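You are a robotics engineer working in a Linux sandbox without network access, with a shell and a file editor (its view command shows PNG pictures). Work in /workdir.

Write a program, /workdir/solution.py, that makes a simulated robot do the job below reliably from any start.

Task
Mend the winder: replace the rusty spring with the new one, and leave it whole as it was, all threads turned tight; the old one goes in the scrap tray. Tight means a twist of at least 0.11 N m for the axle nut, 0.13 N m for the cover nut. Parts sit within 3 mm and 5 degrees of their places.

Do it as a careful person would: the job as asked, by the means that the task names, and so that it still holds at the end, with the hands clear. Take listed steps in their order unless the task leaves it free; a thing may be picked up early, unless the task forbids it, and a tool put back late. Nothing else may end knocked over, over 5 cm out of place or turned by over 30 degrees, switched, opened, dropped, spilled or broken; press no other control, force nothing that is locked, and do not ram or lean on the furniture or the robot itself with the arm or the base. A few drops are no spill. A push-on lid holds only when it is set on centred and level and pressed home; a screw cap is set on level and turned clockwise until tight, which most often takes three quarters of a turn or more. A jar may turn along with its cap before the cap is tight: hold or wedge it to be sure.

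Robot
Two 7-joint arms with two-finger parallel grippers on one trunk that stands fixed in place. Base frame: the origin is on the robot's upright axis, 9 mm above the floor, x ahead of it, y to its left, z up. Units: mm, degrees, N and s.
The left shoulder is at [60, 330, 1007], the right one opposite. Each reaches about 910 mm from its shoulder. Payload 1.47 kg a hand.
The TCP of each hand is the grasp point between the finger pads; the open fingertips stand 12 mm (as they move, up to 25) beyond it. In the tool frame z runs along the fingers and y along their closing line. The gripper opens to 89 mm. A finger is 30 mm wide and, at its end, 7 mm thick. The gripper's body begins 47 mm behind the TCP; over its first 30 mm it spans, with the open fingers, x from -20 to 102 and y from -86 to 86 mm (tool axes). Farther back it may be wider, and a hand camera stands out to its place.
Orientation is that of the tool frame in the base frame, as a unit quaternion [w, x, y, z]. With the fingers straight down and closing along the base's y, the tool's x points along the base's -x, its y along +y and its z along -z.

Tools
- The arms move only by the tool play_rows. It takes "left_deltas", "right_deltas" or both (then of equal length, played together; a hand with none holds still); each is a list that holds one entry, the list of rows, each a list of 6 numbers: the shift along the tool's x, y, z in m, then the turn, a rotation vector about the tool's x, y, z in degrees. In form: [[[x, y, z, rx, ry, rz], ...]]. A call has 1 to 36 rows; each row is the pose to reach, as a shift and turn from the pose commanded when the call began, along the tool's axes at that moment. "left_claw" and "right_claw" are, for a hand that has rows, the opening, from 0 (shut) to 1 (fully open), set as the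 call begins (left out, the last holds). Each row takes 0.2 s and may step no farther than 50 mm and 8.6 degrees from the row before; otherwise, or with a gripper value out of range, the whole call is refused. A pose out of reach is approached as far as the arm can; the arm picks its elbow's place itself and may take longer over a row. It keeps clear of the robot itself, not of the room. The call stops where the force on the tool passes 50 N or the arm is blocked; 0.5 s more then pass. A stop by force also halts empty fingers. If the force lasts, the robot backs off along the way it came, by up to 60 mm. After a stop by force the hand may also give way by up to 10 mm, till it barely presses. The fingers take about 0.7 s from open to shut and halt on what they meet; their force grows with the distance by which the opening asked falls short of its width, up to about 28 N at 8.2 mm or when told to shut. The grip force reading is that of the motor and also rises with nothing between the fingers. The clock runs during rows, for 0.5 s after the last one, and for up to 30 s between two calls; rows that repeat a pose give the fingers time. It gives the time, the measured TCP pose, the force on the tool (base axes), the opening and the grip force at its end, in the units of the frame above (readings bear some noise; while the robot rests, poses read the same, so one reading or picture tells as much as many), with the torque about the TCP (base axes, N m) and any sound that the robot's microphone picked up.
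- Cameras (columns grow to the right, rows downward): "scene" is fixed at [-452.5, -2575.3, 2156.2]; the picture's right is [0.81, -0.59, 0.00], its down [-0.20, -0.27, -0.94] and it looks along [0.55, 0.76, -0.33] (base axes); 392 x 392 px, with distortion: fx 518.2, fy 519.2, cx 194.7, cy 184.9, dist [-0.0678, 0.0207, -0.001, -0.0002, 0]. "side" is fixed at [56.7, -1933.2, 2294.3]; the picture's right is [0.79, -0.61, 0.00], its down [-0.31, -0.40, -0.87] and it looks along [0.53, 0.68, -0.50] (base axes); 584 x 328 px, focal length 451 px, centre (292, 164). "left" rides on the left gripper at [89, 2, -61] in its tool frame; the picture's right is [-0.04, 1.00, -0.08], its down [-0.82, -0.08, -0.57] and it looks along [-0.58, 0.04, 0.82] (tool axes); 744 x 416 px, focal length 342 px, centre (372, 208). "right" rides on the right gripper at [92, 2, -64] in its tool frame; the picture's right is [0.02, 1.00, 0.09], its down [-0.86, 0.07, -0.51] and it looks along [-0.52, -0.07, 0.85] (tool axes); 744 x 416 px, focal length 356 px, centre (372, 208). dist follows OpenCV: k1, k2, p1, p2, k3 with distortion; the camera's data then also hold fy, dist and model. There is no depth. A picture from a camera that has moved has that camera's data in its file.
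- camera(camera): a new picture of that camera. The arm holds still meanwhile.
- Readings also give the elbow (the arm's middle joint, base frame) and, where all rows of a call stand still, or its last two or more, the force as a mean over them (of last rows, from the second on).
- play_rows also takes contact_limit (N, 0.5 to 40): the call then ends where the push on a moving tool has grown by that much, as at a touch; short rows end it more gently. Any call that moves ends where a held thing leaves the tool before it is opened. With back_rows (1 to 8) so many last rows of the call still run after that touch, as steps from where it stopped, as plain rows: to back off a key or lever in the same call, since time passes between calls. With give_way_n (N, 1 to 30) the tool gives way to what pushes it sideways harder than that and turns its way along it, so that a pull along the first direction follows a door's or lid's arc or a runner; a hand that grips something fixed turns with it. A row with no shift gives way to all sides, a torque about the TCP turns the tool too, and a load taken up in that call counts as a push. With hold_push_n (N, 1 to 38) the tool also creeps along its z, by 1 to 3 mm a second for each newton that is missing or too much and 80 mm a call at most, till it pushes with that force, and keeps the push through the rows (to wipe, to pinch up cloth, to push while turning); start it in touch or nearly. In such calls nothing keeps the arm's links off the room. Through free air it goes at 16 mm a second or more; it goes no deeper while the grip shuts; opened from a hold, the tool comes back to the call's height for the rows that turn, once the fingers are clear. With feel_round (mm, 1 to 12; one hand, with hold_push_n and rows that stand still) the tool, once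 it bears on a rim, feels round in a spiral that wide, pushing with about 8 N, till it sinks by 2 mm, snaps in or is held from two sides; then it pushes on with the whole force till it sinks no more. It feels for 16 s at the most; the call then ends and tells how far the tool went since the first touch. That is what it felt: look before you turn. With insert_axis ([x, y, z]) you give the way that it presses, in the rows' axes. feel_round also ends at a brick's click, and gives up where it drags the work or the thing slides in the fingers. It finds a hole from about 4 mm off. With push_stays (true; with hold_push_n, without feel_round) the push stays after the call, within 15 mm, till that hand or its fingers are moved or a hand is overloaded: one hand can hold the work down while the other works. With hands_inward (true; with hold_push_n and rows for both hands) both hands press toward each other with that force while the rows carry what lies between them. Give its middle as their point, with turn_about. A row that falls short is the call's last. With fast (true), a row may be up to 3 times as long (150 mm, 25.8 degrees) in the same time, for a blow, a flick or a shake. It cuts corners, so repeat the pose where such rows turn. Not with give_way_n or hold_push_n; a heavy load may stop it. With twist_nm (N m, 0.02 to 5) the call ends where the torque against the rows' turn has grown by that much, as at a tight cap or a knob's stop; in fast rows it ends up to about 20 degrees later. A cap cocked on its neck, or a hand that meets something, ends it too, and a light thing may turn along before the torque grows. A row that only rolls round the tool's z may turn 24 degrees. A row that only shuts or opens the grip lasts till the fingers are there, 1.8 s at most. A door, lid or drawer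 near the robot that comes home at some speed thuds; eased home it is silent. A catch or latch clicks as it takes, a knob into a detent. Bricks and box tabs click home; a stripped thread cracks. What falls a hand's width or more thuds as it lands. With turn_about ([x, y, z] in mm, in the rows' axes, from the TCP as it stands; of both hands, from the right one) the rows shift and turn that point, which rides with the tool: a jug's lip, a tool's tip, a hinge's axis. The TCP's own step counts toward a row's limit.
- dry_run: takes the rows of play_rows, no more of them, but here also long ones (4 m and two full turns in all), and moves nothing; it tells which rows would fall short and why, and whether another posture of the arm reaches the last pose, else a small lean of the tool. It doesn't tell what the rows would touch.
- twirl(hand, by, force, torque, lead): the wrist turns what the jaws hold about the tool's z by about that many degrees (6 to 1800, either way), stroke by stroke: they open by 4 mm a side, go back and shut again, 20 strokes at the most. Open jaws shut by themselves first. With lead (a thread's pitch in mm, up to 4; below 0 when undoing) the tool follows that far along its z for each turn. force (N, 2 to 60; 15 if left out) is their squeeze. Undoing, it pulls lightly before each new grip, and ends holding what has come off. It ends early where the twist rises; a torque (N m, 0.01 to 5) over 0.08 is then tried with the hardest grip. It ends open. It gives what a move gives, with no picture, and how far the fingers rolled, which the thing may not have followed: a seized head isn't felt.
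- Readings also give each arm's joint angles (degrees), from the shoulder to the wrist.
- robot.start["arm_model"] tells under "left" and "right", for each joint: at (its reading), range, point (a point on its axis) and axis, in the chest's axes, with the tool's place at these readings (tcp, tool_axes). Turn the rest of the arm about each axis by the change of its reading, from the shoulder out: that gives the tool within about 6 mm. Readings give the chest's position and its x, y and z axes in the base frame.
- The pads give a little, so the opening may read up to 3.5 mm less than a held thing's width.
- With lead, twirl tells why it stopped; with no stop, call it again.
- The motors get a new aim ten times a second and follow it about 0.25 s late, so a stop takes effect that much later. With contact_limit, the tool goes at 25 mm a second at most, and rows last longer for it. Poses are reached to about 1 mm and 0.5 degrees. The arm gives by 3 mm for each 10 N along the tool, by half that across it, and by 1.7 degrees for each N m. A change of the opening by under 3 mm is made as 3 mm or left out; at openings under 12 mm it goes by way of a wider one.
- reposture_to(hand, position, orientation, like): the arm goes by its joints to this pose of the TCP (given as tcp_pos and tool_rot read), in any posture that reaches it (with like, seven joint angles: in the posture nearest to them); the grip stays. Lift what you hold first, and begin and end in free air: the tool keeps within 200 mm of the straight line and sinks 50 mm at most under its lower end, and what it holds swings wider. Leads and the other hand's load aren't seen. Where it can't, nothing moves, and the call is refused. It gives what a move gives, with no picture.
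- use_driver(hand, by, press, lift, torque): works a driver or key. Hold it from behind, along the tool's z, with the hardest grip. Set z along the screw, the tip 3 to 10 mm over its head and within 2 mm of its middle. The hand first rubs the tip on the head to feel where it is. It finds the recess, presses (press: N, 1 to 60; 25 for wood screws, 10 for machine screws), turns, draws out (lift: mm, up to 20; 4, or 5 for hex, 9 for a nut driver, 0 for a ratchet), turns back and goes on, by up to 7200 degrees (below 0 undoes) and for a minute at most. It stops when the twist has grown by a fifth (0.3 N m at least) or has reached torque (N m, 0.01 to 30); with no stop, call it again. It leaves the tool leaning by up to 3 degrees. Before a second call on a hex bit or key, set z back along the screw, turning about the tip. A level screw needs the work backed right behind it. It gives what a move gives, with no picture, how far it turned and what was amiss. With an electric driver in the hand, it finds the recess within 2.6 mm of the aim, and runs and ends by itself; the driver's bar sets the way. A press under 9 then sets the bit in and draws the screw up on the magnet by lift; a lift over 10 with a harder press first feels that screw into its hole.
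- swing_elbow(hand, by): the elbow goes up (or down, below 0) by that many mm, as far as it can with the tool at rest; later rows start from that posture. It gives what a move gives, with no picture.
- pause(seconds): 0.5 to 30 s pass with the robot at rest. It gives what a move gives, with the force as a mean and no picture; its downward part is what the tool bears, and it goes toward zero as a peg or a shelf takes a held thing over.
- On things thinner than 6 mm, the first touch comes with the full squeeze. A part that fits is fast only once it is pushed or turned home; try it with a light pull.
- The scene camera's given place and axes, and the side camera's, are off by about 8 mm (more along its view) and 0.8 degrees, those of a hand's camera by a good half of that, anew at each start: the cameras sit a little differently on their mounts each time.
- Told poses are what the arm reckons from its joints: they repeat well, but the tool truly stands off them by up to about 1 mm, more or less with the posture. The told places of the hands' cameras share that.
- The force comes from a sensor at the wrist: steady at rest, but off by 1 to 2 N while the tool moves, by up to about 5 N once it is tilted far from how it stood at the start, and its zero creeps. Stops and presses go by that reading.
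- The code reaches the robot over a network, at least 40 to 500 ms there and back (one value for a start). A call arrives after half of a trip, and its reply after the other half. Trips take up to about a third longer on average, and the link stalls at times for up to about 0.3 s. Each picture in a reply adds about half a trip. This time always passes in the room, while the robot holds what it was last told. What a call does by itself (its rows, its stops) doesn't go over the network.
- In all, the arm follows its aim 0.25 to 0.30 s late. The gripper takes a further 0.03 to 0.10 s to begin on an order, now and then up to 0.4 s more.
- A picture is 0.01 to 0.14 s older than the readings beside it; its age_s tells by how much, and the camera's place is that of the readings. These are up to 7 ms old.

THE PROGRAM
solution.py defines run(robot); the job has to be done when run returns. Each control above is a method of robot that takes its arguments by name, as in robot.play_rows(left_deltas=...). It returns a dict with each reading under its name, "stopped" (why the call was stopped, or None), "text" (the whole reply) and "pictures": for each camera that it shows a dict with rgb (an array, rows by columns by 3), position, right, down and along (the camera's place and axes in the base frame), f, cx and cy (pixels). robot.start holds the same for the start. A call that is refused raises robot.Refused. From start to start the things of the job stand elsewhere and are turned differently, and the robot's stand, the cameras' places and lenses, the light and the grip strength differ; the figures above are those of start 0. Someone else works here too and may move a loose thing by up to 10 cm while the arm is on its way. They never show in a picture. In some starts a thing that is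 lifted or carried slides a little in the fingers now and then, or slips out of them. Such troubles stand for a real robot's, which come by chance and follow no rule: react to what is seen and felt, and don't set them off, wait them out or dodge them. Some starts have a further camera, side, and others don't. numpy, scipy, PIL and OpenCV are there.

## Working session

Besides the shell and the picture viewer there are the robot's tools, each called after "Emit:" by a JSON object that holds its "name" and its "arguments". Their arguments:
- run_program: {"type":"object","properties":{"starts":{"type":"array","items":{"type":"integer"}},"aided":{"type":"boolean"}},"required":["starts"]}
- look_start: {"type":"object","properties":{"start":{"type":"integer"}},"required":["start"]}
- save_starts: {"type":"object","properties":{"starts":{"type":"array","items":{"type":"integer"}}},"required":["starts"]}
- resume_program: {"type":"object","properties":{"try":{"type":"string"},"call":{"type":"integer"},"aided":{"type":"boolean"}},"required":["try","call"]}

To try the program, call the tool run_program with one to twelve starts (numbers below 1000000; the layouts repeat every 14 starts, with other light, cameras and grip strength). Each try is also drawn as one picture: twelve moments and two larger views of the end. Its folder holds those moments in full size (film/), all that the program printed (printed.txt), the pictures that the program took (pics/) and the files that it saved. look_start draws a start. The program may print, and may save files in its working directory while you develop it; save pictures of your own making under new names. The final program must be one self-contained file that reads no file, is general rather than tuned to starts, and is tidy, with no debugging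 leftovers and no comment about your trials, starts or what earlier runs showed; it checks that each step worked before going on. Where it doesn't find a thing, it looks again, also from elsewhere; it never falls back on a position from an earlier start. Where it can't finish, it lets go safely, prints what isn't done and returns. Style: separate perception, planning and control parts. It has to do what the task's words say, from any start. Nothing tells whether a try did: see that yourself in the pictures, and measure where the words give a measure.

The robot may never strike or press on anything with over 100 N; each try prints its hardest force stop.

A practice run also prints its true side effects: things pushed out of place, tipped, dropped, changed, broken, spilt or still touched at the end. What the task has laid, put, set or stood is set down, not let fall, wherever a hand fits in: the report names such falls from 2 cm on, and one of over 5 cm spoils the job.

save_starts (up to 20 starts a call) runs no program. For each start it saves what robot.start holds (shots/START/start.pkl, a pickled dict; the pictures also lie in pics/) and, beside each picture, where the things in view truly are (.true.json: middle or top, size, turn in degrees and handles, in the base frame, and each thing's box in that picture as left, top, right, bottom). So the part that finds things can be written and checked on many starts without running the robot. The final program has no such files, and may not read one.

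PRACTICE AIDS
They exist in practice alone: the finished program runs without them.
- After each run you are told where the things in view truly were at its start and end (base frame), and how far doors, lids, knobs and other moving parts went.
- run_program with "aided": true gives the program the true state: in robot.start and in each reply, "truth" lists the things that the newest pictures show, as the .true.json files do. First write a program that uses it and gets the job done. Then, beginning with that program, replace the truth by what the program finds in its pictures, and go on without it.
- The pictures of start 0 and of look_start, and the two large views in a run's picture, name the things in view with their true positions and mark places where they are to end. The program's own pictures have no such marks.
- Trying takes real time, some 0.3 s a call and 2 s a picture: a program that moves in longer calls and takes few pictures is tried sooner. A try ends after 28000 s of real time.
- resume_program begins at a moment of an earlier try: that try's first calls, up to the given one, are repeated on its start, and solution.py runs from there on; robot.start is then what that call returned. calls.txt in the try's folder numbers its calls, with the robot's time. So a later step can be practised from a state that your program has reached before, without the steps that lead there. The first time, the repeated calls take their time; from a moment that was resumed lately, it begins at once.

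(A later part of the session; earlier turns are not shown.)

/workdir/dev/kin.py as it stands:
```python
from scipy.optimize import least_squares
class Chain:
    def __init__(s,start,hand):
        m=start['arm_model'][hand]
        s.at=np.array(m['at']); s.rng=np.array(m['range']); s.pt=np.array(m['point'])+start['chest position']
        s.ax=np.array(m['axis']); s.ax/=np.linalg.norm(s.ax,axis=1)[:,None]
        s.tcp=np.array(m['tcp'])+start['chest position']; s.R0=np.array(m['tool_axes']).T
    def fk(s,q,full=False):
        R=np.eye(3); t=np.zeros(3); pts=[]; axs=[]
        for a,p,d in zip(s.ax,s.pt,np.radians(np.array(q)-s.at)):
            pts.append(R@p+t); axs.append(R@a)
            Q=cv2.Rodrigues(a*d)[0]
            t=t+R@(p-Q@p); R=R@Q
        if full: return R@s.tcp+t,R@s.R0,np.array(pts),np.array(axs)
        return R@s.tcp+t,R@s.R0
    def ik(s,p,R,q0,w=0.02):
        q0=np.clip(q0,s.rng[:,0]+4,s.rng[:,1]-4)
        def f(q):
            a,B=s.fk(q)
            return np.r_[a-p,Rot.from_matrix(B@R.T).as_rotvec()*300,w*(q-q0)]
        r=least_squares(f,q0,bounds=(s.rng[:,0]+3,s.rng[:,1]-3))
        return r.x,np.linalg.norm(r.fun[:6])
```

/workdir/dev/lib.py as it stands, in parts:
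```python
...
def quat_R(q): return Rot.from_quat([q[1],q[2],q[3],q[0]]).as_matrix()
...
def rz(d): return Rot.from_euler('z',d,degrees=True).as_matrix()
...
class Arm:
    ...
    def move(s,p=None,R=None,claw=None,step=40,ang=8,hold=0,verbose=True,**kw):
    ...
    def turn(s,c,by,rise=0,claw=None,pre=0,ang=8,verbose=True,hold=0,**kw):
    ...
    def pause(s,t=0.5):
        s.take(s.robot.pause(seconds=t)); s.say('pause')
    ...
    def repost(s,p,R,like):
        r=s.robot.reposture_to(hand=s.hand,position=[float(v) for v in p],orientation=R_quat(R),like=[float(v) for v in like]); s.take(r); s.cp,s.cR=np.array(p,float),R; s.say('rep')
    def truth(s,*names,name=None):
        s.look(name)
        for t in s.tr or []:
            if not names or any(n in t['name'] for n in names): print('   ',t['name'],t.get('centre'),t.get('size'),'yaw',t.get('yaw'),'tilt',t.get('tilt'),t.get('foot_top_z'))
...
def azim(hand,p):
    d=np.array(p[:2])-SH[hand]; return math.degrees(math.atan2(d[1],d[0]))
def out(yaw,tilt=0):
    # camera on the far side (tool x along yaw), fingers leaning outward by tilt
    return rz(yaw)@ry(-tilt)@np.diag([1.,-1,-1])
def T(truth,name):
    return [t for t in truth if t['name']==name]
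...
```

```bash
cd /workdir; R=$(ls -d runs/* | tail -1); cut -c1-220 $R/printed.txt
```

```text
move [640. 230. 850.] -> [639.8 229.8 850.1] gap 18.9 g 27.6 F [-0.3 -0.1  0.5] T [-0.01 -0.03  0.  ] t 228.0  
move [600. 230. 790.] -> [599.8 230.1 789.9] gap 18.9 g 28.1 F [-0.7 -0.2  0.5] T [ 0.02 -0.1  -0.01] t 230.8  
move [600. 230. 760.] -> [600.4 229.8 767.6] gap 18.9 g 28.5 F [-0.5  0.1  0.7] T [-0.02 -0.07  0.01] t 234.3 stopped in row 14 (left hand): the force on the tool changed by as much as was asked; the  
pause  -> [600.4 229.8 767.6] gap 18.9 g 28.1 F [-0.5  0.1  0.6] T [-0.03 -0.05  0.01] t 235.5  
move [600.4 229.8 767.6] -> [599.6 230.5 767.4] gap 30.9 g 0.0 F [-0.3  0.2  0.5] T [-0.04 -0.04  0.01] t 237.2  
move [600. 230. 830.] -> [598.7 230.2 830.2] gap 30.9 g 0.0 F [-0.4  0.3  0.3] T [-0.06 -0.06  0.  ] t 238.4  
    cover nut [599.0, 230.0, 742.0] [20.0, 20.0, 12.0] yaw 145.0 tilt 0 [736.0, 748.0]
1 [0.1, 0.1, 1.1, 0.9, 0.9, 0.9, 0.9, 0.9, 2.0, 1.8, 1.8, 0.8, 0.9, 0.9, 0.9, 0.9, 0.0]
0 [-0.8, -0.8, -0.9, 0.6, 0.6, 0.6, 0.6, 0.6, 1.4, 1.4, 0.8, 0.7, 0.7, 0.7, 0.7, -0.7, -0.8]
2 [0.3, 0.3, 0.3, 0.3, 0.3, 1.2, 1.2, 1.2, 1.2, 1.2, 1.2, 1.2, 1.2, 0.4, 0.5, 0.5, 0.5]
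move [774.8  65.4 845.8] -> [773.5  64.8 845.9] gap 30.9 g 0.1 F [-0.4 -0.1  0.3] T [-0.01 -0.01  0.02] t 289.2  
move [774.8  65.4 805.8] -> [773.9  65.5 806.1] gap 30.9 g 0.0 F [-0.4  0.1  0.8] T [-0.01 -0.01  0.  ] t 291.5  
    cover nut [599.0, 230.0, 742.0] [20.0, 20.0, 12.0] yaw 145.0 tilt 0 [736.0, 748.0]
    cover nut [777.0, 65.0, 781.0] [20.0, 20.0, 12.0] yaw 179.0 tilt 0 [775.0, 787.0]
turn -45 yaw -65.4 [775.9  66.5 805.8] -> [774.8  67.3 806.4] gap 30.9 g 0.0 F [-0.4  0.3  0.7] T [-0.04 -0.02  0.01] t 293.7  
turn 90 yaw 24.6 [774.9  63.9 806. ] -> [773.4  62.7 806.9] gap 18.3 g 27.9 F [ 1.  -2.5  2.3] T [-0.05  0.03 -0.04] t 297.7  
    cover nut [599.0, 230.0, 742.0] [20.0, 20.0, 12.0] yaw 145.0 tilt 0 [736.0, 748.0]
    cover nut [776.0, 65.0, 781.0] [20.0, 20.0, 12.0] yaw -89.0 tilt 0 [775.0, 787.0]
    winder housing [734.0, 126.0, 761.0] [150.0, 108.0, 50.0] yaw -89.0 tilt 0 [736.0, 786.0]
turn -90 yaw -65.5 [775.9  66.5 806. ] -> [774.6  67.4 806.4] gap 27.6 g 0.0 F [-0.3  0.   0.6] T [ 0.02 -0.02  0.01] t 300.3  
turn 90 yaw 25.0 [774.9  63.9 806.2] -> [773.8  62.8 807.2] gap 18.3 g 27.6 F [ 2.7 -1.8  1.9] T [-0.11  0.06 -0.03] t 304.0  
turn -90 yaw -65.4 [775.9  66.5 806.2] -> [774.3  66.7 806.3] gap 27.6 g 0.0 F [-0.4  0.3  0.5] T [-0.03 -0.04  0.02] t 307.1  
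turn 90 yaw 24.8 [774.9  63.9 806.4] -> [773.9  62.8 807.3] gap 18.3 g 28.4 F [ 2.3 -1.9  1.1] T [-0.06  0.04 -0.03] t 310.9  
turn -90 yaw -65.3 [775.9  66.5 806.4] -> [774.1  66.3 806.6] gap 27.6 g 0.1 F [-0.5 -0.1  0.6] T [ 0.   -0.04  0.02] t 313.0  
turn 90 yaw 24.5 [774.9  63.9 806.6] -> [773.6  63.1 807.6] gap 18.3 g 28.3 F [ 1.5 -1.3  2.1] T [-0.08  0.03 -0.03] t 316.8  
    cover nut [599.0, 230.0, 742.0] [20.0, 20.0, 12.0] yaw 145.0 tilt 0 [736.0, 748.0]
    cover nut [776.0, 65.0, 782.0] [20.0, 20.0, 12.0] yaw -88.0 tilt 0 [776.0, 788.0]
    winder housing [733.0, 126.0, 761.0] [150.0, 108.0, 50.0] yaw -88.0 tilt 0 [736.0, 786.0]
turn 90 yaw 24.5 [774.9  63.9 807.4] -> [774.2  63.  808.2] gap 18.3 g 28.1 F [ 3.1 -0.7  0.6] T [-0.04 -0.08 -0.01] t 341.6  
    cover nut [599.0, 230.0, 742.0] [20.0, 20.0, 12.0] yaw 145.0 tilt 0 [736.0, 748.0]
    cover nut [776.0, 64.0, 783.0] [20.0, 20.0, 12.0] yaw -87.0 tilt 0 [777.0, 789.0]
    winder housing [733.0, 125.0, 761.0] [150.0, 108.0, 50.0] yaw -88.0 tilt 0 [736.0, 786.0]
turn 90 yaw 24.6 [774.9  63.9 808.2] -> [775.3  63.2 809.7] gap 18.3 g 27.8 F [3.4 0.9 0.7] T [-0.09 -0.03 -0.04] t 367.2  
    cover nut [599.0, 230.0, 742.0] [20.0, 20.0, 12.0] yaw 145.0 tilt 0 [736.0, 748.0]
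    cover nut [776.0, 64.0, 784.0] [20.0, 20.0, 12.0] yaw -88.0 tilt 0 [778.0, 790.0]
    winder housing [734.0, 125.0, 761.0] [150.0, 108.0, 50.0] yaw -89.0 tilt 0 [736.0, 786.0]
turn 90 yaw 24.5 [774.9  63.9 809. ] -> [773.8  62.5 809.9] gap 18.3 g 28.1 F [ 1.  -0.3  2. ] T [-0.07  0.01  0.  ] t 393.1  
    cover nut [599.0, 230.0, 742.0] [20.0, 20.0, 12.0] yaw 145.0 tilt 0 [736.0, 748.0]
    cover nut [776.0, 64.0, 785.0] [20.0, 20.0, 12.0] yaw -88.0 tilt 0 [779.0, 791.0]
    winder housing [733.0, 125.0, 761.0] [150.0, 108.0, 50.0] yaw -88.0 tilt 0 [736.0, 786.0]
turn 90 yaw 24.8 [774.9  63.9 809.8] -> [773.9  62.3 811.5] gap 18.3 g 27.7 F [ 3.  -1.3  1.5] T [ 0.   -0.01 -0.01] t 418.8  
    cover nut [599.0, 230.0, 742.0] [20.0, 20.0, 12.0] yaw 145.0 tilt 0 [736.0, 748.0]
    cover nut [775.0, 65.0, 785.0] [20.0, 20.0, 12.0] yaw -87.0 tilt 0 [779.0, 791.0]
    winder housing [733.0, 125.0, 761.0] [150.0, 108.0, 50.0] yaw -88.0 tilt 0 [736.0, 786.0]
turn 90 yaw 24.6 [774.9  63.9 809.8] -> [774.5  62.8 811.4] gap 18.3 g 28.0 F [1.2 1.  1.5] T [-0.03 -0.12 -0.01] t 443.6  
    cover nut [599.0, 230.0, 742.0] [20.0, 20.0, 12.0] yaw 145.0 tilt 0 [736.0, 748.0]
    cover nut [775.0, 64.0, 785.0] [20.0, 20.0, 12.0] yaw -87.0 tilt 0 [779.0, 792.0]
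    winder housing [733.0, 125.0, 761.0] [150.0, 108.0, 50.0] yaw -89.0 tilt 0 [736.0, 786.0]
pause  -> [773.8  62.7 811.6] gap 18.3 g 28.1 F [ 2.3 -0.6  2.6] T [-0.06 -0.09  0.  ] t 457.3  
move [774.9  63.9 811.3] -> [773.9  62.7 812.8] gap 18.3 g 28.0 F [ 2.7 -1.2  0.5] T [-0.05 -0.05  0.  ] t 459.4  
move [774.9  63.9 812.8] -> [773.7  63.4 813.8] gap 18.3 g 27.9 F [-0.2 -0.1  0.4] T [-0.03 -0.04  0.  ] t 460.7  
move [774.9  63.9 814.3] -> [773.9  63.7 815.6] gap 18.3 g 28.0 F [-0.2  0.   0.4] T [-0.04  0.   -0.01] t 462.1  
move [774.9  63.9 815.8] -> [773.8  63.7 816.3] gap 18.3 g 27.7 F [-0.1  0.2  0.5] T [-0.06  0.02 -0.02] t 463.4  
move [774.9  63.9 840.8] -> [774.   63.8 841. ] gap 18.3 g 27.7 F [-0.3  0.   0.6] T [-0.05  0.   -0.01] t 466.1  
    cover nut [599.0, 230.0, 742.0] [20.0, 20.0, 12.0] yaw 145.0 tilt 0 [736.0, 748.0]
    cover nut [775.0, 65.0, 815.0] [20.0, 20.0, 12.0] yaw 2.0 tilt 0 [809.0, 821.0]
```

```bash
cd /workdir; python3 - <<'EOF'
import pickle
for s in range(14):
    d=pickle.load(open(f'shots/{s}/start.pkl','rb'))
    exec(open('dev/lib.py').read())
    o=[]
    for h in ('left','right'):
        p=d['pictures'][h]; R=quat_R(d[h+'_tool_rot'])
        o.append((np.round(R.T@(p['position']-d[h+'_tcp_pos']),0).tolist(),np.round(R.T@p['along'],2).tolist(),p['f'],p['rgb'].shape[:2],p.get('model'),p.get('dist')))
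    print(s,*o)
EOF
cat > dev/t_kin2.py <<'EOF'
exec(open('dev/lib.py').read()); exec(open('dev/kin.py').read())
np.set_printoptions(precision=0,suppress=True,linewidth=200)
d=pickle.load(open('shots/0/start.pkl','rb'))
c=Chain(d,'left')
for P in ([776,64,812],[793,66,822]):
  for th in (25,30,35):
    q=np.array([20,50,0,70,0,30,0.]); az=azim('left',P); o=[]
    for dy in range(0,90,10):
        q,e=c.ik(np.array(P,float),out(az+dy,th),q); o.append((dy,round(q[3]),round(e,1)))
    print(P,th,*[f'{a}:{b}/{e}' for a,b,e in o])
EOF
python3 dev/t_kin2.py
cat > dev/e5.py <<'EOF'
def grip_tcp(c,zb,yaw,th,tip=25.3):
    # c: axis; zb: height of the lowest finger corner
    s,k=math.sin(math.radians(th)),math.cos(math.radians(th))
    low=-15*k+tip*s
    back=(low+5) if th>0 else 0
    return np.array([c[0],c[1],zb+15*s+tip*k])+rz(yaw)@[-back,0,0]
def unscrew(L,c,zb,th,half,total,w=20,pitch=0.8,ang=24):
    az=azim('left',c)
    p=grip_tcp(c,zb,az-half,th)
    L.move(grip_tcp(c,zb,az,th)+[0,0,35],out(az,th),claw=(w+9)/89)
    L.move(p+[0,0,20],out(az-half,th),ang=24,fast=True)
    L.move(p,step=5,contact_limit=5)
    n=math.ceil(total/(2*half))
    for k in range(n):
        L.turn(c,2*half,pitch*2*half/360 if k*2*half<1800 else 0,claw=0,pre=1,ang=ang,fast=True,verbose=k<2 or k==n-1)
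        if k<n-1: L.turn(c,-2*half,claw=(w+7)/89,pre=1,ang=ang,fast=True,verbose=k<2)
    L.turn(c,-half if th else -60,0,claw=(w+7)/89,pre=1,ang=ang,fast=True)
    L.move(claw=0)
    L.move(L.cp+[0,0,4],hold=2)
    L.move(L.cp+[0,0,12],step=4,contact_limit=3)
def park(L,xy,th,w,zt):
    az=azim('left',xy)
    L.move([*xy,L.cp[2]],out(az,th),ang=20,step=60,fast=True)
    L.move([*xy,zt+8])
    L.move([*xy,zt-10],step=3,contact_limit=2)
    L.move(claw=(w+10)/89); L.move(L.cp+[0,0,70])
def run(robot):
    L=Arm(robot,'left'); tr=robot.start['truth']
    H=T(tr,'winder cover')[0]; hc=np.array(H['centre']); yaw=H['yaw']; z0=T(tr,'winder work board')[0]['foot_top_z'][0]+15
    W=lambda u,v,z: np.array([hc[0],hc[1],z0])+rz(yaw)@[u,v,z]
    L.repost([740,120,900],out(-17,30),[15.6, 33.0, 1.8, 95.0, -2.8, 21.9, 2.3]); L.truth(name='s0')
    nuts=sorted([np.array(t['centre']) for t in T(L.tr,'cover nut')],key=lambda p:p[0])
    if abs(hc[1]-93)<2:
        c=nuts[0]; az=azim('left',c)
        L.move(grip_tcp(c,z0+41,az,0)+[0,0,25],out(az,0),claw=0.33); L.move(grip_tcp(c,z0+41,az,0),step=8)
        L.move(claw=0,hold=2)
        for k in range(10):
            L.turn(c,-2 if k<6 else -6,hold=2)
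        L.truth('nut','housing')
        for k in range(6):
            L.turn(c,2 if k<4 else 6,hold=2)
        L.truth('nut','housing')
        L.turn(c,60); L.truth('nut','housing')
        L.turn(c,-120,twist_nm=0.1);L.pause(); L.truth('nut','housing')
        return
    unscrew(L,nuts[0],z0+41,0,160,1950,ang=48); L.truth('nut','housing',name='a0')
    park(L,W(-110,-130,0)[:2],0,20,z0+27)
    unscrew(L,nuts[1],z0+40.5,30,55,1950); L.truth('nut','housing',name='a1')
    L.move(L.cp+[0,0,10]); L.move(W(30,-120,0)*[1,1,0]+[0,0,L.cp[2]])
    park(L,W(-60,-130,0)[:2],30,20,z0+31)
    d=W(-25,0,0); ya=yaw+90
    L.move([d[0],d[1],z0+110],out(ya,0),claw=0.62); L.truth(name='c0')
    L.move([d[0],d[1],z0+43+24],step=8,contact_limit=4); L.move(claw=0,hold=1); L.truth('cover',name='c1')
    L.move(L.cp+[0,0,45],step=5,contact_limit=8); L.pause(); L.truth(name='c2')
    q=W(-225,-50,0); L.move([q[0],q[1],L.cp[2]],step=25); L.truth('cover',name='c3')
    L.move(L.cp+[0,0,-50]); L.move(L.cp+[0,0,-20],step=3,contact_limit=3); L.move(claw=0.62); L.move(L.cp+[0,0,70])
    L.move(W(0,0,165),out(-17,30),claw=1); L.truth(name='i0')
    L.move(W(-25,-10,110),out(-17,20)); L.truth('zz',name='i1')
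    L.move(W(-25,0,100),out(-17,0)); L.truth('zz',name='i2')
    ax=[t for t in L.tr if 'axle' in t['name']][0]
    unscrew(L,np.array(ax['centre']),ax['foot_top_z'][0]+2,0,160,2200,w=ax['size'][0],pitch=1.0,ang=48); L.truth(name='a2')
    park(L,W(-130,-90,0)[:2],0,ax['size'][0],z0+27)
    L.move(W(-25,-10,110),out(-17,20),claw=1); L.truth(name='j1')
    L.move(W(-25,-40,85),out(-17,-10)); L.truth('zz',name='j2')
EOF
cat dev/lib.py dev/kin.py dev/e5.py > solution.py
```

```text
0 ([89.0, 1.0, -62.0], [-0.58, 0.04, 0.82], 342.2, (416, 744), None, None) ([92.0, 2.0, -63.0], [-0.51, -0.07, 0.85], 356.0, (416, 744), None, None)
1 ([90.0, -1.0, -66.0], [-0.45, 0.05, 0.89], 288.2, (416, 744), None, None) ([94.0, 3.0, -64.0], [-0.49, 0.01, 0.87], 308.0, (416, 744), None, None)
2 ([92.0, 1.0, -63.0], [-0.54, 0.0, 0.84], 324.4, (416, 744), None, None) ([84.0, -4.0, -61.0], [-0.49, 0.03, 0.87], 355.9, (416, 744), None, None)
3 ([85.0, 3.0, -61.0], [-0.53, -0.07, 0.84], 295.0, (416, 744), None, None) ([93.0, 7.0, -64.0], [-0.59, -0.06, 0.81], 344.3, (416, 744), None, None)
4 ([86.0, 2.0, -63.0], [-0.59, -0.02, 0.81], 341.2, (416, 744), None, None) ([88.0, -0.0, -66.0], [-0.45, 0.01, 0.89], 314.1, (416, 744), None, None)
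5 ([89.0, 5.0, -62.0], [-0.49, -0.04, 0.87], 312.9, (416, 744), None, None) ([86.0, -6.0, -64.0], [-0.52, -0.04, 0.85], 316.1, (416, 744), None, None)
6 ([87.0, 3.0, -66.0], [-0.48, -0.06, 0.88], 311.5, (416, 744), None, None) ([91.0, 3.0, -64.0], [-0.51, 0.03, 0.86], 319.7, (416, 744), None, None)
7 ([92.0, 2.0, -64.0], [-0.53, -0.03, 0.85], 340.5, (416, 744), None, None) ([93.0, 5.0, -63.0], [-0.53, 0.06, 0.84], 345.6, (416, 744), None, None)
8 ([85.0, -1.0, -65.0], [-0.59, 0.06, 0.81], 347.5, (416, 744), None, None) ([87.0, -0.0, -61.0], [-0.45, 0.06, 0.89], 321.9, (416, 744), None, None)
9 ([92.0, 5.0, -63.0], [-0.53, -0.06, 0.85], 315.3, (416, 744), None, None) ([94.0, 5.0, -62.0], [-0.46, 0.07, 0.89], 335.0, (416, 744), None, None)
10 ([88.0, 3.0, -64.0], [-0.46, -0.03, 0.89], 347.0, (416, 744), None, None) ([89.0, 5.0, -61.0], [-0.45, 0.0, 0.89], 349.3, (416, 744), None, None)
11 ([91.0, 2.0, -61.0], [-0.44, -0.06, 0.9], 341.7, (416, 744), None, None) ([91.0, -4.0, -59.0], [-0.44, 0.05, 0.9], 333.8, (416, 744), None, None)
12 ([89.0, 1.0, -63.0], [-0.53, -0.0, 0.85], 289.6, (416, 744), None, None) ([87.0, -5.0, -63.0], [-0.46, -0.05, 0.89], 354.5, (416, 744), None, None)
13 ([85.0, 3.0, -60.0], [-0.48, -0.01, 0.88], 347.4, (416, 744), None, None) ([86.0, -1.0, -61.0], [-0.46, -0.04, 0.89], 285.0, (416, 744), None, None)
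[776, 64, 812] 25 0:72/0.0 10:71/0.0 20:69/0.0 30:66/0.0 40:60/0.0 50:53/0.0 60:39/0.0 70:23/8.1 80:23/21.9
[776, 64, 812] 30 0:78/0.0 10:78/0.0 20:76/0.0 30:72/0.0 40:67/0.0 50:59/0.0 60:46/0.0 70:23/4.9 80:23/21.2
[776, 64, 812] 35 0:83/0.0 10:83/0.0 20:81/0.0 30:77/0.0 40:71/0.0 50:63/0.0 60:51/0.0 70:23/2.3 80:23/21.1
[793, 66, 822] 25 0:65/0.0 10:64/0.0 20:62/0.0 30:58/0.0 40:51/0.0 50:39/0.0 60:23/7.2 70:23/20.2 80:23/33.9
[793, 66, 822] 30 0:72/0.0 10:72/0.0 20:69/0.0 30:65/0.0 40:59/0.0 50:48/0.0 60:23/1.4 70:23/16.9 80:23/33.2
[793, 66, 822] 35 0:78/0.0 10:77/0.0 20:75/0.0 30:71/0.0 40:65/0.0 50:55/0.0 60:37/0.0 70:23/14.2 80:23/32.9
```

Emit:
{"name": "run_program", "arguments": {"starts": [9,1,0], "aided": true}}

```text
start 9: the program crashed; ended at 10 s after 6 calls; force stops 0; side effects: none; picture: runs/007_start9/film.png
truly, at the start (base frame, mm): new spring middle [624.0, 75.0, 752.0], turned -121.0 degrees; winder cover middle [745.0, 123.0, 784.0], turned -83.0 degrees; cover nut middle [697.0, 180.0, 792.0], turned 61.0 degrees; cover nut middle [793.0, 66.0, 791.0], turned 52.0 degrees; winder scrap top [744.0, -140.0, 750.0], turned 168.0 degrees; winder work board middle [705.0, 118.0, 743.0], turned -83.0 degrees; winder housing middle [745.0, 123.0, 771.0], turned -83.0 degrees
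truly, at the end (base frame, mm): new spring middle [624.0, 75.0, 752.0], turned -121.0 degrees; winder cover middle [745.0, 123.0, 784.0], turned -83.0 degrees; cover nut middle [697.0, 180.0, 792.0], turned 61.0 degrees; cover nut middle [793.0, 66.0, 791.0], turned 52.0 degrees; winder scrap top [744.0, -140.0, 750.0], turned 168.0 degrees; winder work board middle [705.0, 118.0, 743.0], turned -83.0 degrees; winder housing middle [745.0, 123.0, 771.0], turned -83.0 degrees; scrap tray middle [744.0, -140.0, 758.0], turned 168.0 degrees; shutter winder leaflet middle [1028.0, 114.0, 864.0], turned -78.0 degrees
rep  -> [740.  120.1 899.7] gap 88.8 g 0.0 F [ 0.2 -0.4  0.1] T [ 0.09  0.03 -0.01] t 3.7  head pan, tilt: [-6.5, 42.2]
    new spring [624.0, 75.0, 752.0] [52.0, 49.0, 12.0] yaw -121.0 tilt 0 [746.0, 758.0]
    winder cover [745.0, 123.0, 784.0] [150.0, 108.0, 43.0] yaw -83.0 tilt 0 [762.0, 806.0]
    cover nut [697.0, 180.0, 792.0] [20.0, 20.0, 12.0] yaw 61.0 tilt 0 [786.0, 798.0]
    cover nut [793.0, 66.0, 791.0] [20.0, 20.0, 12.0] yaw 52.0 tilt 0 [785.0, 797.0]
    winder scrap None [89.0, 89.0] yaw 168.0 tilt None None
    winder housing [745.0, 123.0, 771.0] [150.0, 108.0, 50.0] yaw -83.0 tilt 0 [746.0, 796.0]
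    winder work board [705.0, 118.0, 743.0] [660.0, 320.0, 24.0] yaw -83.0 tilt 0 [731.0, 755.0]
    shutter winder leaflet [1028.0, 114.0, 864.0] [420.0, 193.0, 265.0] yaw -78.0 tilt 0 [731.0, 996.0]
    scrap tray [744.0, -140.0, 758.0] [95.0, 95.0, 24.0] yaw 168.0 tilt 0 [746.0, 770.0]
move [697.  180.  847.3] -> [696.7 180.6 847.5] gap 28.8 g 0.1 F [0.4 0.1 0.2] T [0.   0.04 0.02] t 5.5  head pan, tilt: [-6.5, 42.2]
move [697.  180.  832.3] -> [697.3 180.3 832.8] gap 28.8 g 0.1 F [0.3 0.3 0.8] T [-0.01  0.05  0.02] t 7.7  head pan, tilt: [-6.5, 42.2]
move [697.  180.  812.3] -> [697.  179.8 812.2] gap 28.8 g 0.1 F [0.2 0.1 0.4] T [0.   0.03 0.01] t 9.3  head pan, tilt: [-6.5, 42.2]
Traceback (most recent call last):
  File "solution.py", line 157, in run
    unscrew(L,nuts[0],z0+41,0,160,1950,ang=48); L.truth('nut','housing',name='a0')
    ~~~~~~~^^^^^^^^^^^^^^^^^^^^^^^^^^^^^^^^^^^
  File "solution.py", line 126, in unscrew
    L.turn(c,2*half,pitch*2*half/360 if k*2*half<1800 else 0,claw=0,pre=1,ang=ang,fast=True,verbose=k<2 or k==n-1)
    ~~~~~~^^^^^^^^^^^^^^^^^^^^^^^^^^^^^^^^^^^^^^^^^^^^^^^^^^^^^^^^^^^^^^^^^^^^^^^^^^^^^^^^^^^^^^^^^^^^^^^^^^^^^^^^
  File "solution.py", line 55, in turn
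    r=s.robot.play_rows(**a,**kw); s.take(r)
Refused: row 2 steps farther than a row can; nothing moved

start 1: the program ran to its end; ended at 34 s after 28 calls; force stops 0; side effects: winder nut0 is still touched; picture: runs/007_start1/film.png
truly, at the start (base frame, mm): new spring middle [654.0, -69.0, 758.0], turned -44.0 degrees; winder cover middle [730.0, 93.0, 789.0], turned -88.0 degrees; cover nut middle [687.0, 154.0, 797.0], turned -88.0 degrees; cover nut middle [773.0, 33.0, 797.0], turned -88.0 degrees; winder scrap top [719.0, -176.0, 756.0], turned -83.0 degrees; scrap tray middle [719.0, -176.0, 764.0], turned -83.0 degrees; winder work board middle [690.0, 92.0, 749.0], turned -88.0 degrees; winder housing middle [730.0, 93.0, 777.0], turned -88.0 degrees
truly, at the end (base frame, mm): new spring middle [654.0, -69.0, 758.0], turned -44.0 degrees; winder cover middle [730.0, 93.0, 789.0], turned -88.0 degrees; cover nut middle [688.0, 154.0, 797.0], turned -82.0 degrees; cover nut middle [773.0, 33.0, 797.0], turned -88.0 degrees; winder scrap top [719.0, -176.0, 756.0], turned -83.0 degrees; winder housing middle [730.0, 93.0, 777.0], turned -88.0 degrees; winder work board middle [690.0, 92.0, 749.0], turned -88.0 degrees; shutter winder leaflet middle [1001.0, 84.0, 869.0], turned -84.0 degrees; scrap tray middle [719.0, -176.0, 764.0], turned -83.0 degrees
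T [-0.11  0.04  0.23] t 16.8  
turn -6 yaw -39.2 [687.  154.  818.3] -> [687.3 154.4 818.2] gap 18.9 g 27.3 F [-0.2 -0.2  0.1] T [-0.01  0.    0.18] t 18.1  
turn -6 yaw -45.0 [687.  154.  818.3] -> [687.2 154.5 818.2] gap 18.9 g 28.2 F [ 1.4  1.9 -0.1] T [-0.01  0.    0.29] t 19.3  
turn -6 yaw -51.2 [687.  154.  818.3] -> [687.1 154.6 818.6] gap 19.2 g 28.0 F [1.8 2.5 0. ] T [ 0.03 -0.01  0.29] t 20.5  
    cover nut [688.0, 154.0, 797.0] [20.0, 20.0, 12.0] yaw -112.0 tilt 0 [791.0, 803.0]
    winder housing [730.0, 93.0, 777.0] [150.0, 108.0, 50.0] yaw -88.0 tilt 0 [752.0, 802.0]
turn 2 yaw -49.8 [687.  154.  818.3] -> [686.6 154.  818.4] gap 19.2 g 27.8 F [-1.1  0.7  0.4] T [ 0.06 -0.07 -0.02] t 21.9  
turn 2 yaw -47.9 [687.  154.  818.3] -> [686.9 154.4 818.4] gap 18.9 g 28.1 F [-0.3 -0.7  0.2] T [-0.01  0.   -0.01] t 23.1  
turn 2 yaw -45.9 [687.  154.  818.3] -> [686.8 154.4 818.4] gap 18.9 g 28.6 F [-0.4 -0.4  0.1] T [ 0.02 -0.01 -0.08] t 24.4  
turn 2 yaw -44.0 [687.  154.  818.3] -> [686.7 154.1 818.4] gap 18.3 g 27.5 F [-0.5 -0.6  0.1] T [-0.04 -0.03 -0.13] t 25.6  
turn 6 yaw -38.2 [687.  154.  818.3] -> [686.6 153.8 818.4] gap 18.9 g 28.0 F [-1.5 -1.9  0. ] T [ 0.    0.05 -0.23] t 26.8  
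turn 6 yaw -32.2 [687.  154.  818.3] -> [686.9 154.4 818.4] gap 18.9 g 28.1 F [-1.4 -1.8  0. ] T [ 0.02  0.03 -0.23] t 28.0  
    cover nut [687.0, 154.0, 797.0] [20.0, 20.0, 12.0] yaw -102.0 tilt 0 [791.0, 803.0]
    winder housing [731.0, 93.0, 777.0] [150.0, 108.0, 50.0] yaw -88.0 tilt 0 [752.0, 802.0]
turn 60 yaw 28.2 [687.  154.  818.3] -> [686.9 153.7 818.4] gap 18.9 g 27.6 F [-1.7 -2.   0.2] T [-0.01 -0.02 -0.02] t 30.4  
    cover nut [687.0, 154.0, 797.0] [20.0, 20.0, 12.0] yaw -41.0 tilt 0 [791.0, 803.0]
    cover nut [774.0, 33.0, 797.0] [20.0, 20.0, 12.0] yaw -88.0 tilt 0 [791.0, 803.0]
    winder housing [731.0, 93.0, 777.0] [150.0, 108.0, 50.0] yaw -88.0 tilt 0 [752.0, 802.0]
turn -120 yaw -13.1 [687.  154.  818.3] -> [687.  154.3 818.3] gap 18.9 g 27.5 F [-0.5 -0.5  0. ] T [ 0.05 -0.02 -0.07] t 32.5 stopped in row 6 (left hand): the torque grew by the amount asked; the commanded pose is n 
pause  -> [687.  154.2 818.3] gap 18.9 g 28.1 F [-0.2 -0.3  0.1] T [ 0.06 -0.03 -0.07] t 33.6  
    cover nut [688.0, 154.0, 797.0] [20.0, 20.0, 12.0] yaw -82.0 tilt 0 [791.0, 803.0]
    cover nut [773.0, 33.0, 797.0] [20.0, 20.0, 12.0] yaw -88.0 tilt 0 [791.0, 803.0]
    winder housing [730.0, 93.0, 777.0] [150.0, 108.0, 50.0] yaw -88.0 tilt 0 [752.0, 802.0]

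start 0: the program crashed; ended at 10 s after 6 calls; force stops 0; side effects: none; picture: runs/007_start0/film.png
truly, at the start (base frame, mm): new spring middle [815.0, -34.0, 742.0], turned -58.0 degrees; winder cover middle [734.0, 125.0, 773.0], turned -88.0 degrees; cover nut middle [691.0, 186.0, 781.0], turned -88.0 degrees; cover nut middle [776.0, 64.0, 781.0], turned 180.0 degrees; winder scrap top [733.0, -119.0, 740.0], turned 111.0 degrees; winder work board middle [694.0, 124.0, 733.0], turned -88.0 degrees; winder housing middle [734.0, 125.0, 761.0], turned -88.0 degrees; scrap tray middle [733.0, -119.0, 748.0], turned 111.0 degrees
truly, at the end (base frame, mm): new spring middle [815.0, -34.0, 742.0], turned -58.0 degrees; winder cover middle [734.0, 125.0, 773.0], turned -88.0 degrees; cover nut middle [691.0, 186.0, 781.0], turned -88.0 degrees; cover nut middle [776.0, 64.0, 781.0], turned 180.0 degrees; winder scrap top [733.0, -119.0, 740.0], turned 111.0 degrees; winder work board middle [694.0, 124.0, 733.0], turned -88.0 degrees; winder housing middle [734.0, 125.0, 761.0], turned -88.0 degrees; scrap tray middle [733.0, -119.0, 748.0], turned 111.0 degrees; shutter winder leaflet middle [1007.0, 113.0, 853.0], turned -89.0 degrees
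rep  -> [740.1 119.8 900.2] gap 88.8 g 0.0 F [0.1 0.  0.3] T [ 0.    0.04 -0.01] t 3.6  
    new spring [815.0, -34.0, 742.0] [52.0, 49.0, 12.0] yaw -58.0 tilt 0 [736.0, 748.0]
    winder cover [734.0, 125.0, 773.0] [150.0, 108.0, 43.0] yaw -88.0 tilt 0 [752.0, 795.0]
    cover nut [691.0, 186.0, 781.0] [20.0, 20.0, 12.0] yaw -88.0 tilt 0 [775.0, 787.0]
    cover nut [776.0, 64.0, 781.0] [20.0, 20.0, 12.0] yaw 180.0 tilt 0 [775.0, 787.0]
    winder scrap None [89.0, 89.0] yaw 111.0 tilt None None
    winder housing [734.0, 125.0, 761.0] [150.0, 108.0, 50.0] yaw -88.0 tilt 0 [736.0, 786.0]
    winder work board [694.0, 124.0, 733.0] [660.0, 320.0, 24.0] yaw -88.0 tilt 0 [721.0, 745.0]
    shutter winder leaflet [1007.0, 113.0, 853.0] [420.0, 193.0, 265.0] yaw -89.0 tilt 0 [721.0, 986.0]
    scrap tray [733.0, -119.0, 748.0] [95.0, 95.0, 24.0] yaw 111.0 tilt 0 [736.0, 760.0]
move [691.  186.  837.3] -> [690.6 186.4 837.7] gap 28.8 g 0.1 F [ 0.  -0.2 -0.1] T [0.03 0.   0.  ] t 5.6  
move [691.  186.  822.3] -> [691.1 186.1 822. ] gap 28.8 g 0.1 F [-0.1  0.1  0. ] T [-0.01 -0.01  0.01] t 7.9  
move [691.  186.  802.3] -> [691.  186.2 802.4] gap 28.8 g 0.1 F [ 0.  -0.1  0. ] T [0.01 0.   0.01] t 9.7  
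Traceback (most recent call last):
  File "solution.py", line 157, in run
    unscrew(L,nuts[0],z0+41,0,160,1950,ang=48); L.truth('nut','housing',name='a0')
    ~~~~~~~^^^^^^^^^^^^^^^^^^^^^^^^^^^^^^^^^^^
  File "solution.py", line 126, in unscrew
    L.turn(c,2*half,pitch*2*half/360 if k*2*half<1800 else 0,claw=0,pre=1,ang=ang,fast=True,verbose=k<2 or k==n-1)
    ~~~~~~^^^^^^^^^^^^^^^^^^^^^^^^^^^^^^^^^^^^^^^^^^^^^^^^^^^^^^^^^^^^^^^^^^^^^^^^^^^^^^^^^^^^^^^^^^^^^^^^^^^^^^^^
  File "solution.py", line 55, in turn
    r=s.robot.play_rows(**a,**kw); s.take(r)
Refused: row 2 steps farther than a row can; nothing moved
```

```bash
cd /workdir; ls -ld --time-style=full-iso runs/*
```

```text
drwxr-xr-x 4 agent agent 4096 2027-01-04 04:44:49.915236991 +0000 runs/002_start0
drwxr-xr-x 4 agent agent 4096 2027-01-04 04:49:48.691247911 +0000 runs/003_start0
drwxr-xr-x 4 agent agent 4096 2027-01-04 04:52:02.263252793 +0000 runs/004_start0
drwxr-xr-x 4 agent agent 4096 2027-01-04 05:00:30.107271354 +0000 runs/005_start0
drwxr-xr-x 4 agent agent 4096 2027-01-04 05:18:20.155310463 +0000 runs/006_start0
drwxr-xr-x 4 agent agent 4096 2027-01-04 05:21:38.859317726 +0000 runs/007_start0
drwxr-xr-x 4 agent agent 4096 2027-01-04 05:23:47.371322423 +0000 runs/007_start1
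drwxr-xr-x 4 agent agent 4096 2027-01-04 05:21:38.331317707 +0000 runs/007_start9
```

```bash
cd /workdir; sed -n 10,22p runs/007_start1/printed.txt | cut -c1-200; ls -l --time-style=full-iso runs/007_start1/*.p* runs/007_start1/pics/*.json | cut -c30- | head -20
```

```text
    scrap tray [719.0, -176.0, 764.0] [95.0, 95.0, 24.0] yaw -83.0 tilt 0 [752.0, 776.0]
move [687.  154.  843.3] -> [687.3 154.7 844.3] gap 28.8 g 0.1 F [0.1 0.4 0.4] T [-0.03  0.    0.  ] t 5.2  
move [687.  154.  818.3] -> [687.1 154.  818.2] gap 28.8 g 0.1 F [0.1 0.  0. ] T [0.   0.02 0.01] t 6.6  
move [687.  154.  818.3] -> [687.1 154.  818.2] gap 19.2 g 28.2 F [-0.4 -0.2  0.1] T [ 0.02  0.01 -0.02] t 8.3  
turn -2 yaw -17.6 [687.  154.  818.3] -> [687.2 154.  818.2] gap 18.9 g 27.7 F [ 0.1 -0.7  0. ] T [ 0.07 -0.03  0.02] t 9.5  
turn -2 yaw -19.5 [687.  154.  818.3] -> [687.2 154.2 818.2] gap 18.9 g 27.9 F [ 0.1  0.  -0.1] T [ 0.04 -0.01  0.1 ] t 10.7  
turn -2 yaw -21.3 [687.  154.  818.3] -> [687.2 154.3 818.2] gap 18.3 g 27.9 F [0.1 0.4 0.4] T [ 0.07 -0.04  0.08] t 11.9  
turn -2 yaw -23.4 [687.  154.  818.3] -> [687.2 154.3 818.2] gap 18.3 g 27.8 F [-0.3  0.2  0.4] T [0.02 0.   0.09] t 13.2  
turn -2 yaw -25.3 [687.  154.  818.3] -> [687.2 154.3 818.2] gap 18.3 g 27.8 F [-0.4 -0.3  0.1] T [ 0.09 -0.05  0.07] t 14.4  
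turn -2 yaw -27.4 [687.  154.  818.3] -> [687.2 154.3 818.2] gap 18.3 g 27.5 F [ 0.3 -0.2  0. ] T [-0.02  0.02  0.22] t 15.6  
turn -6 yaw -33.4 [687.  154.  818.3] -> [687.3 154.4 818.2] gap 18.3 g 28.2 F [-0.3  0.4  0.2] T [-0.11  0.04  0.23] t 16.8  
turn -6 yaw -39.2 [687.  154.  818.3] -> [687.3 154.4 818.2] gap 18.9 g 27.3 F [-0.2 -0.2  0.1] T [-0.01  0.    0.18] t 18.1  
turn -6 yaw -45.0 [687.  154.  818.3] -> [687.2 154.5 818.2] gap 18.9 g 28.2 F [ 1.4  1.9 -0.1] T [-0.01  0.    0.29] t 19.3  
910 1970-01-01 00:00:00.000000000 +0000 runs/007_start1/film.png
196 1970-01-01 00:00:00.000000000 +0000 runs/007_start1/pics/000_left.json
196 1970-01-01 00:00:00.000000000 +0000 runs/007_start1/pics/000_right.json
277 1970-01-01 00:00:00.000000000 +0000 runs/007_start1/pics/000_scene.json
197 1970-01-01 00:00:00.000000000 +0000 runs/007_start1/pics/000_side.json
197 1970-01-01 00:00:00.000000000 +0000 runs/007_start1/pics/002_left.json
197 1970-01-01 00:00:00.000000000 +0000 runs/007_start1/pics/019_left.json
196 1970-01-01 00:00:00.000000000 +0000 runs/007_start1/pics/028_left.json
199 1970-01-01 00:00:00.000000000 +0000 runs/007_start1/pics/030_left.json
194 1970-01-01 00:00:00.000000000 +0000 runs/007_start1/pics/034_left.json
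367 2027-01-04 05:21:29.577778499 +0000 runs/007_start1/s0.pkl
172 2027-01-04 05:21:25.124494694 +0000 runs/007_start1/solution.py
```

```bash
cd /workdir; sed -i 's/ang=48/ang=25/g; s/unscrew(L,nuts\[1\],z0+40.5,30,55,1950)/unscrew(L,nuts[1],z0+40.5,30,50,1950,ang=25.5)/; s/abs(hc\[1\]-93)<2/False/' dev/e5.py; cat dev/lib.py dev/kin.py dev/e5.py > solution.py
```

```text
(no output)
```

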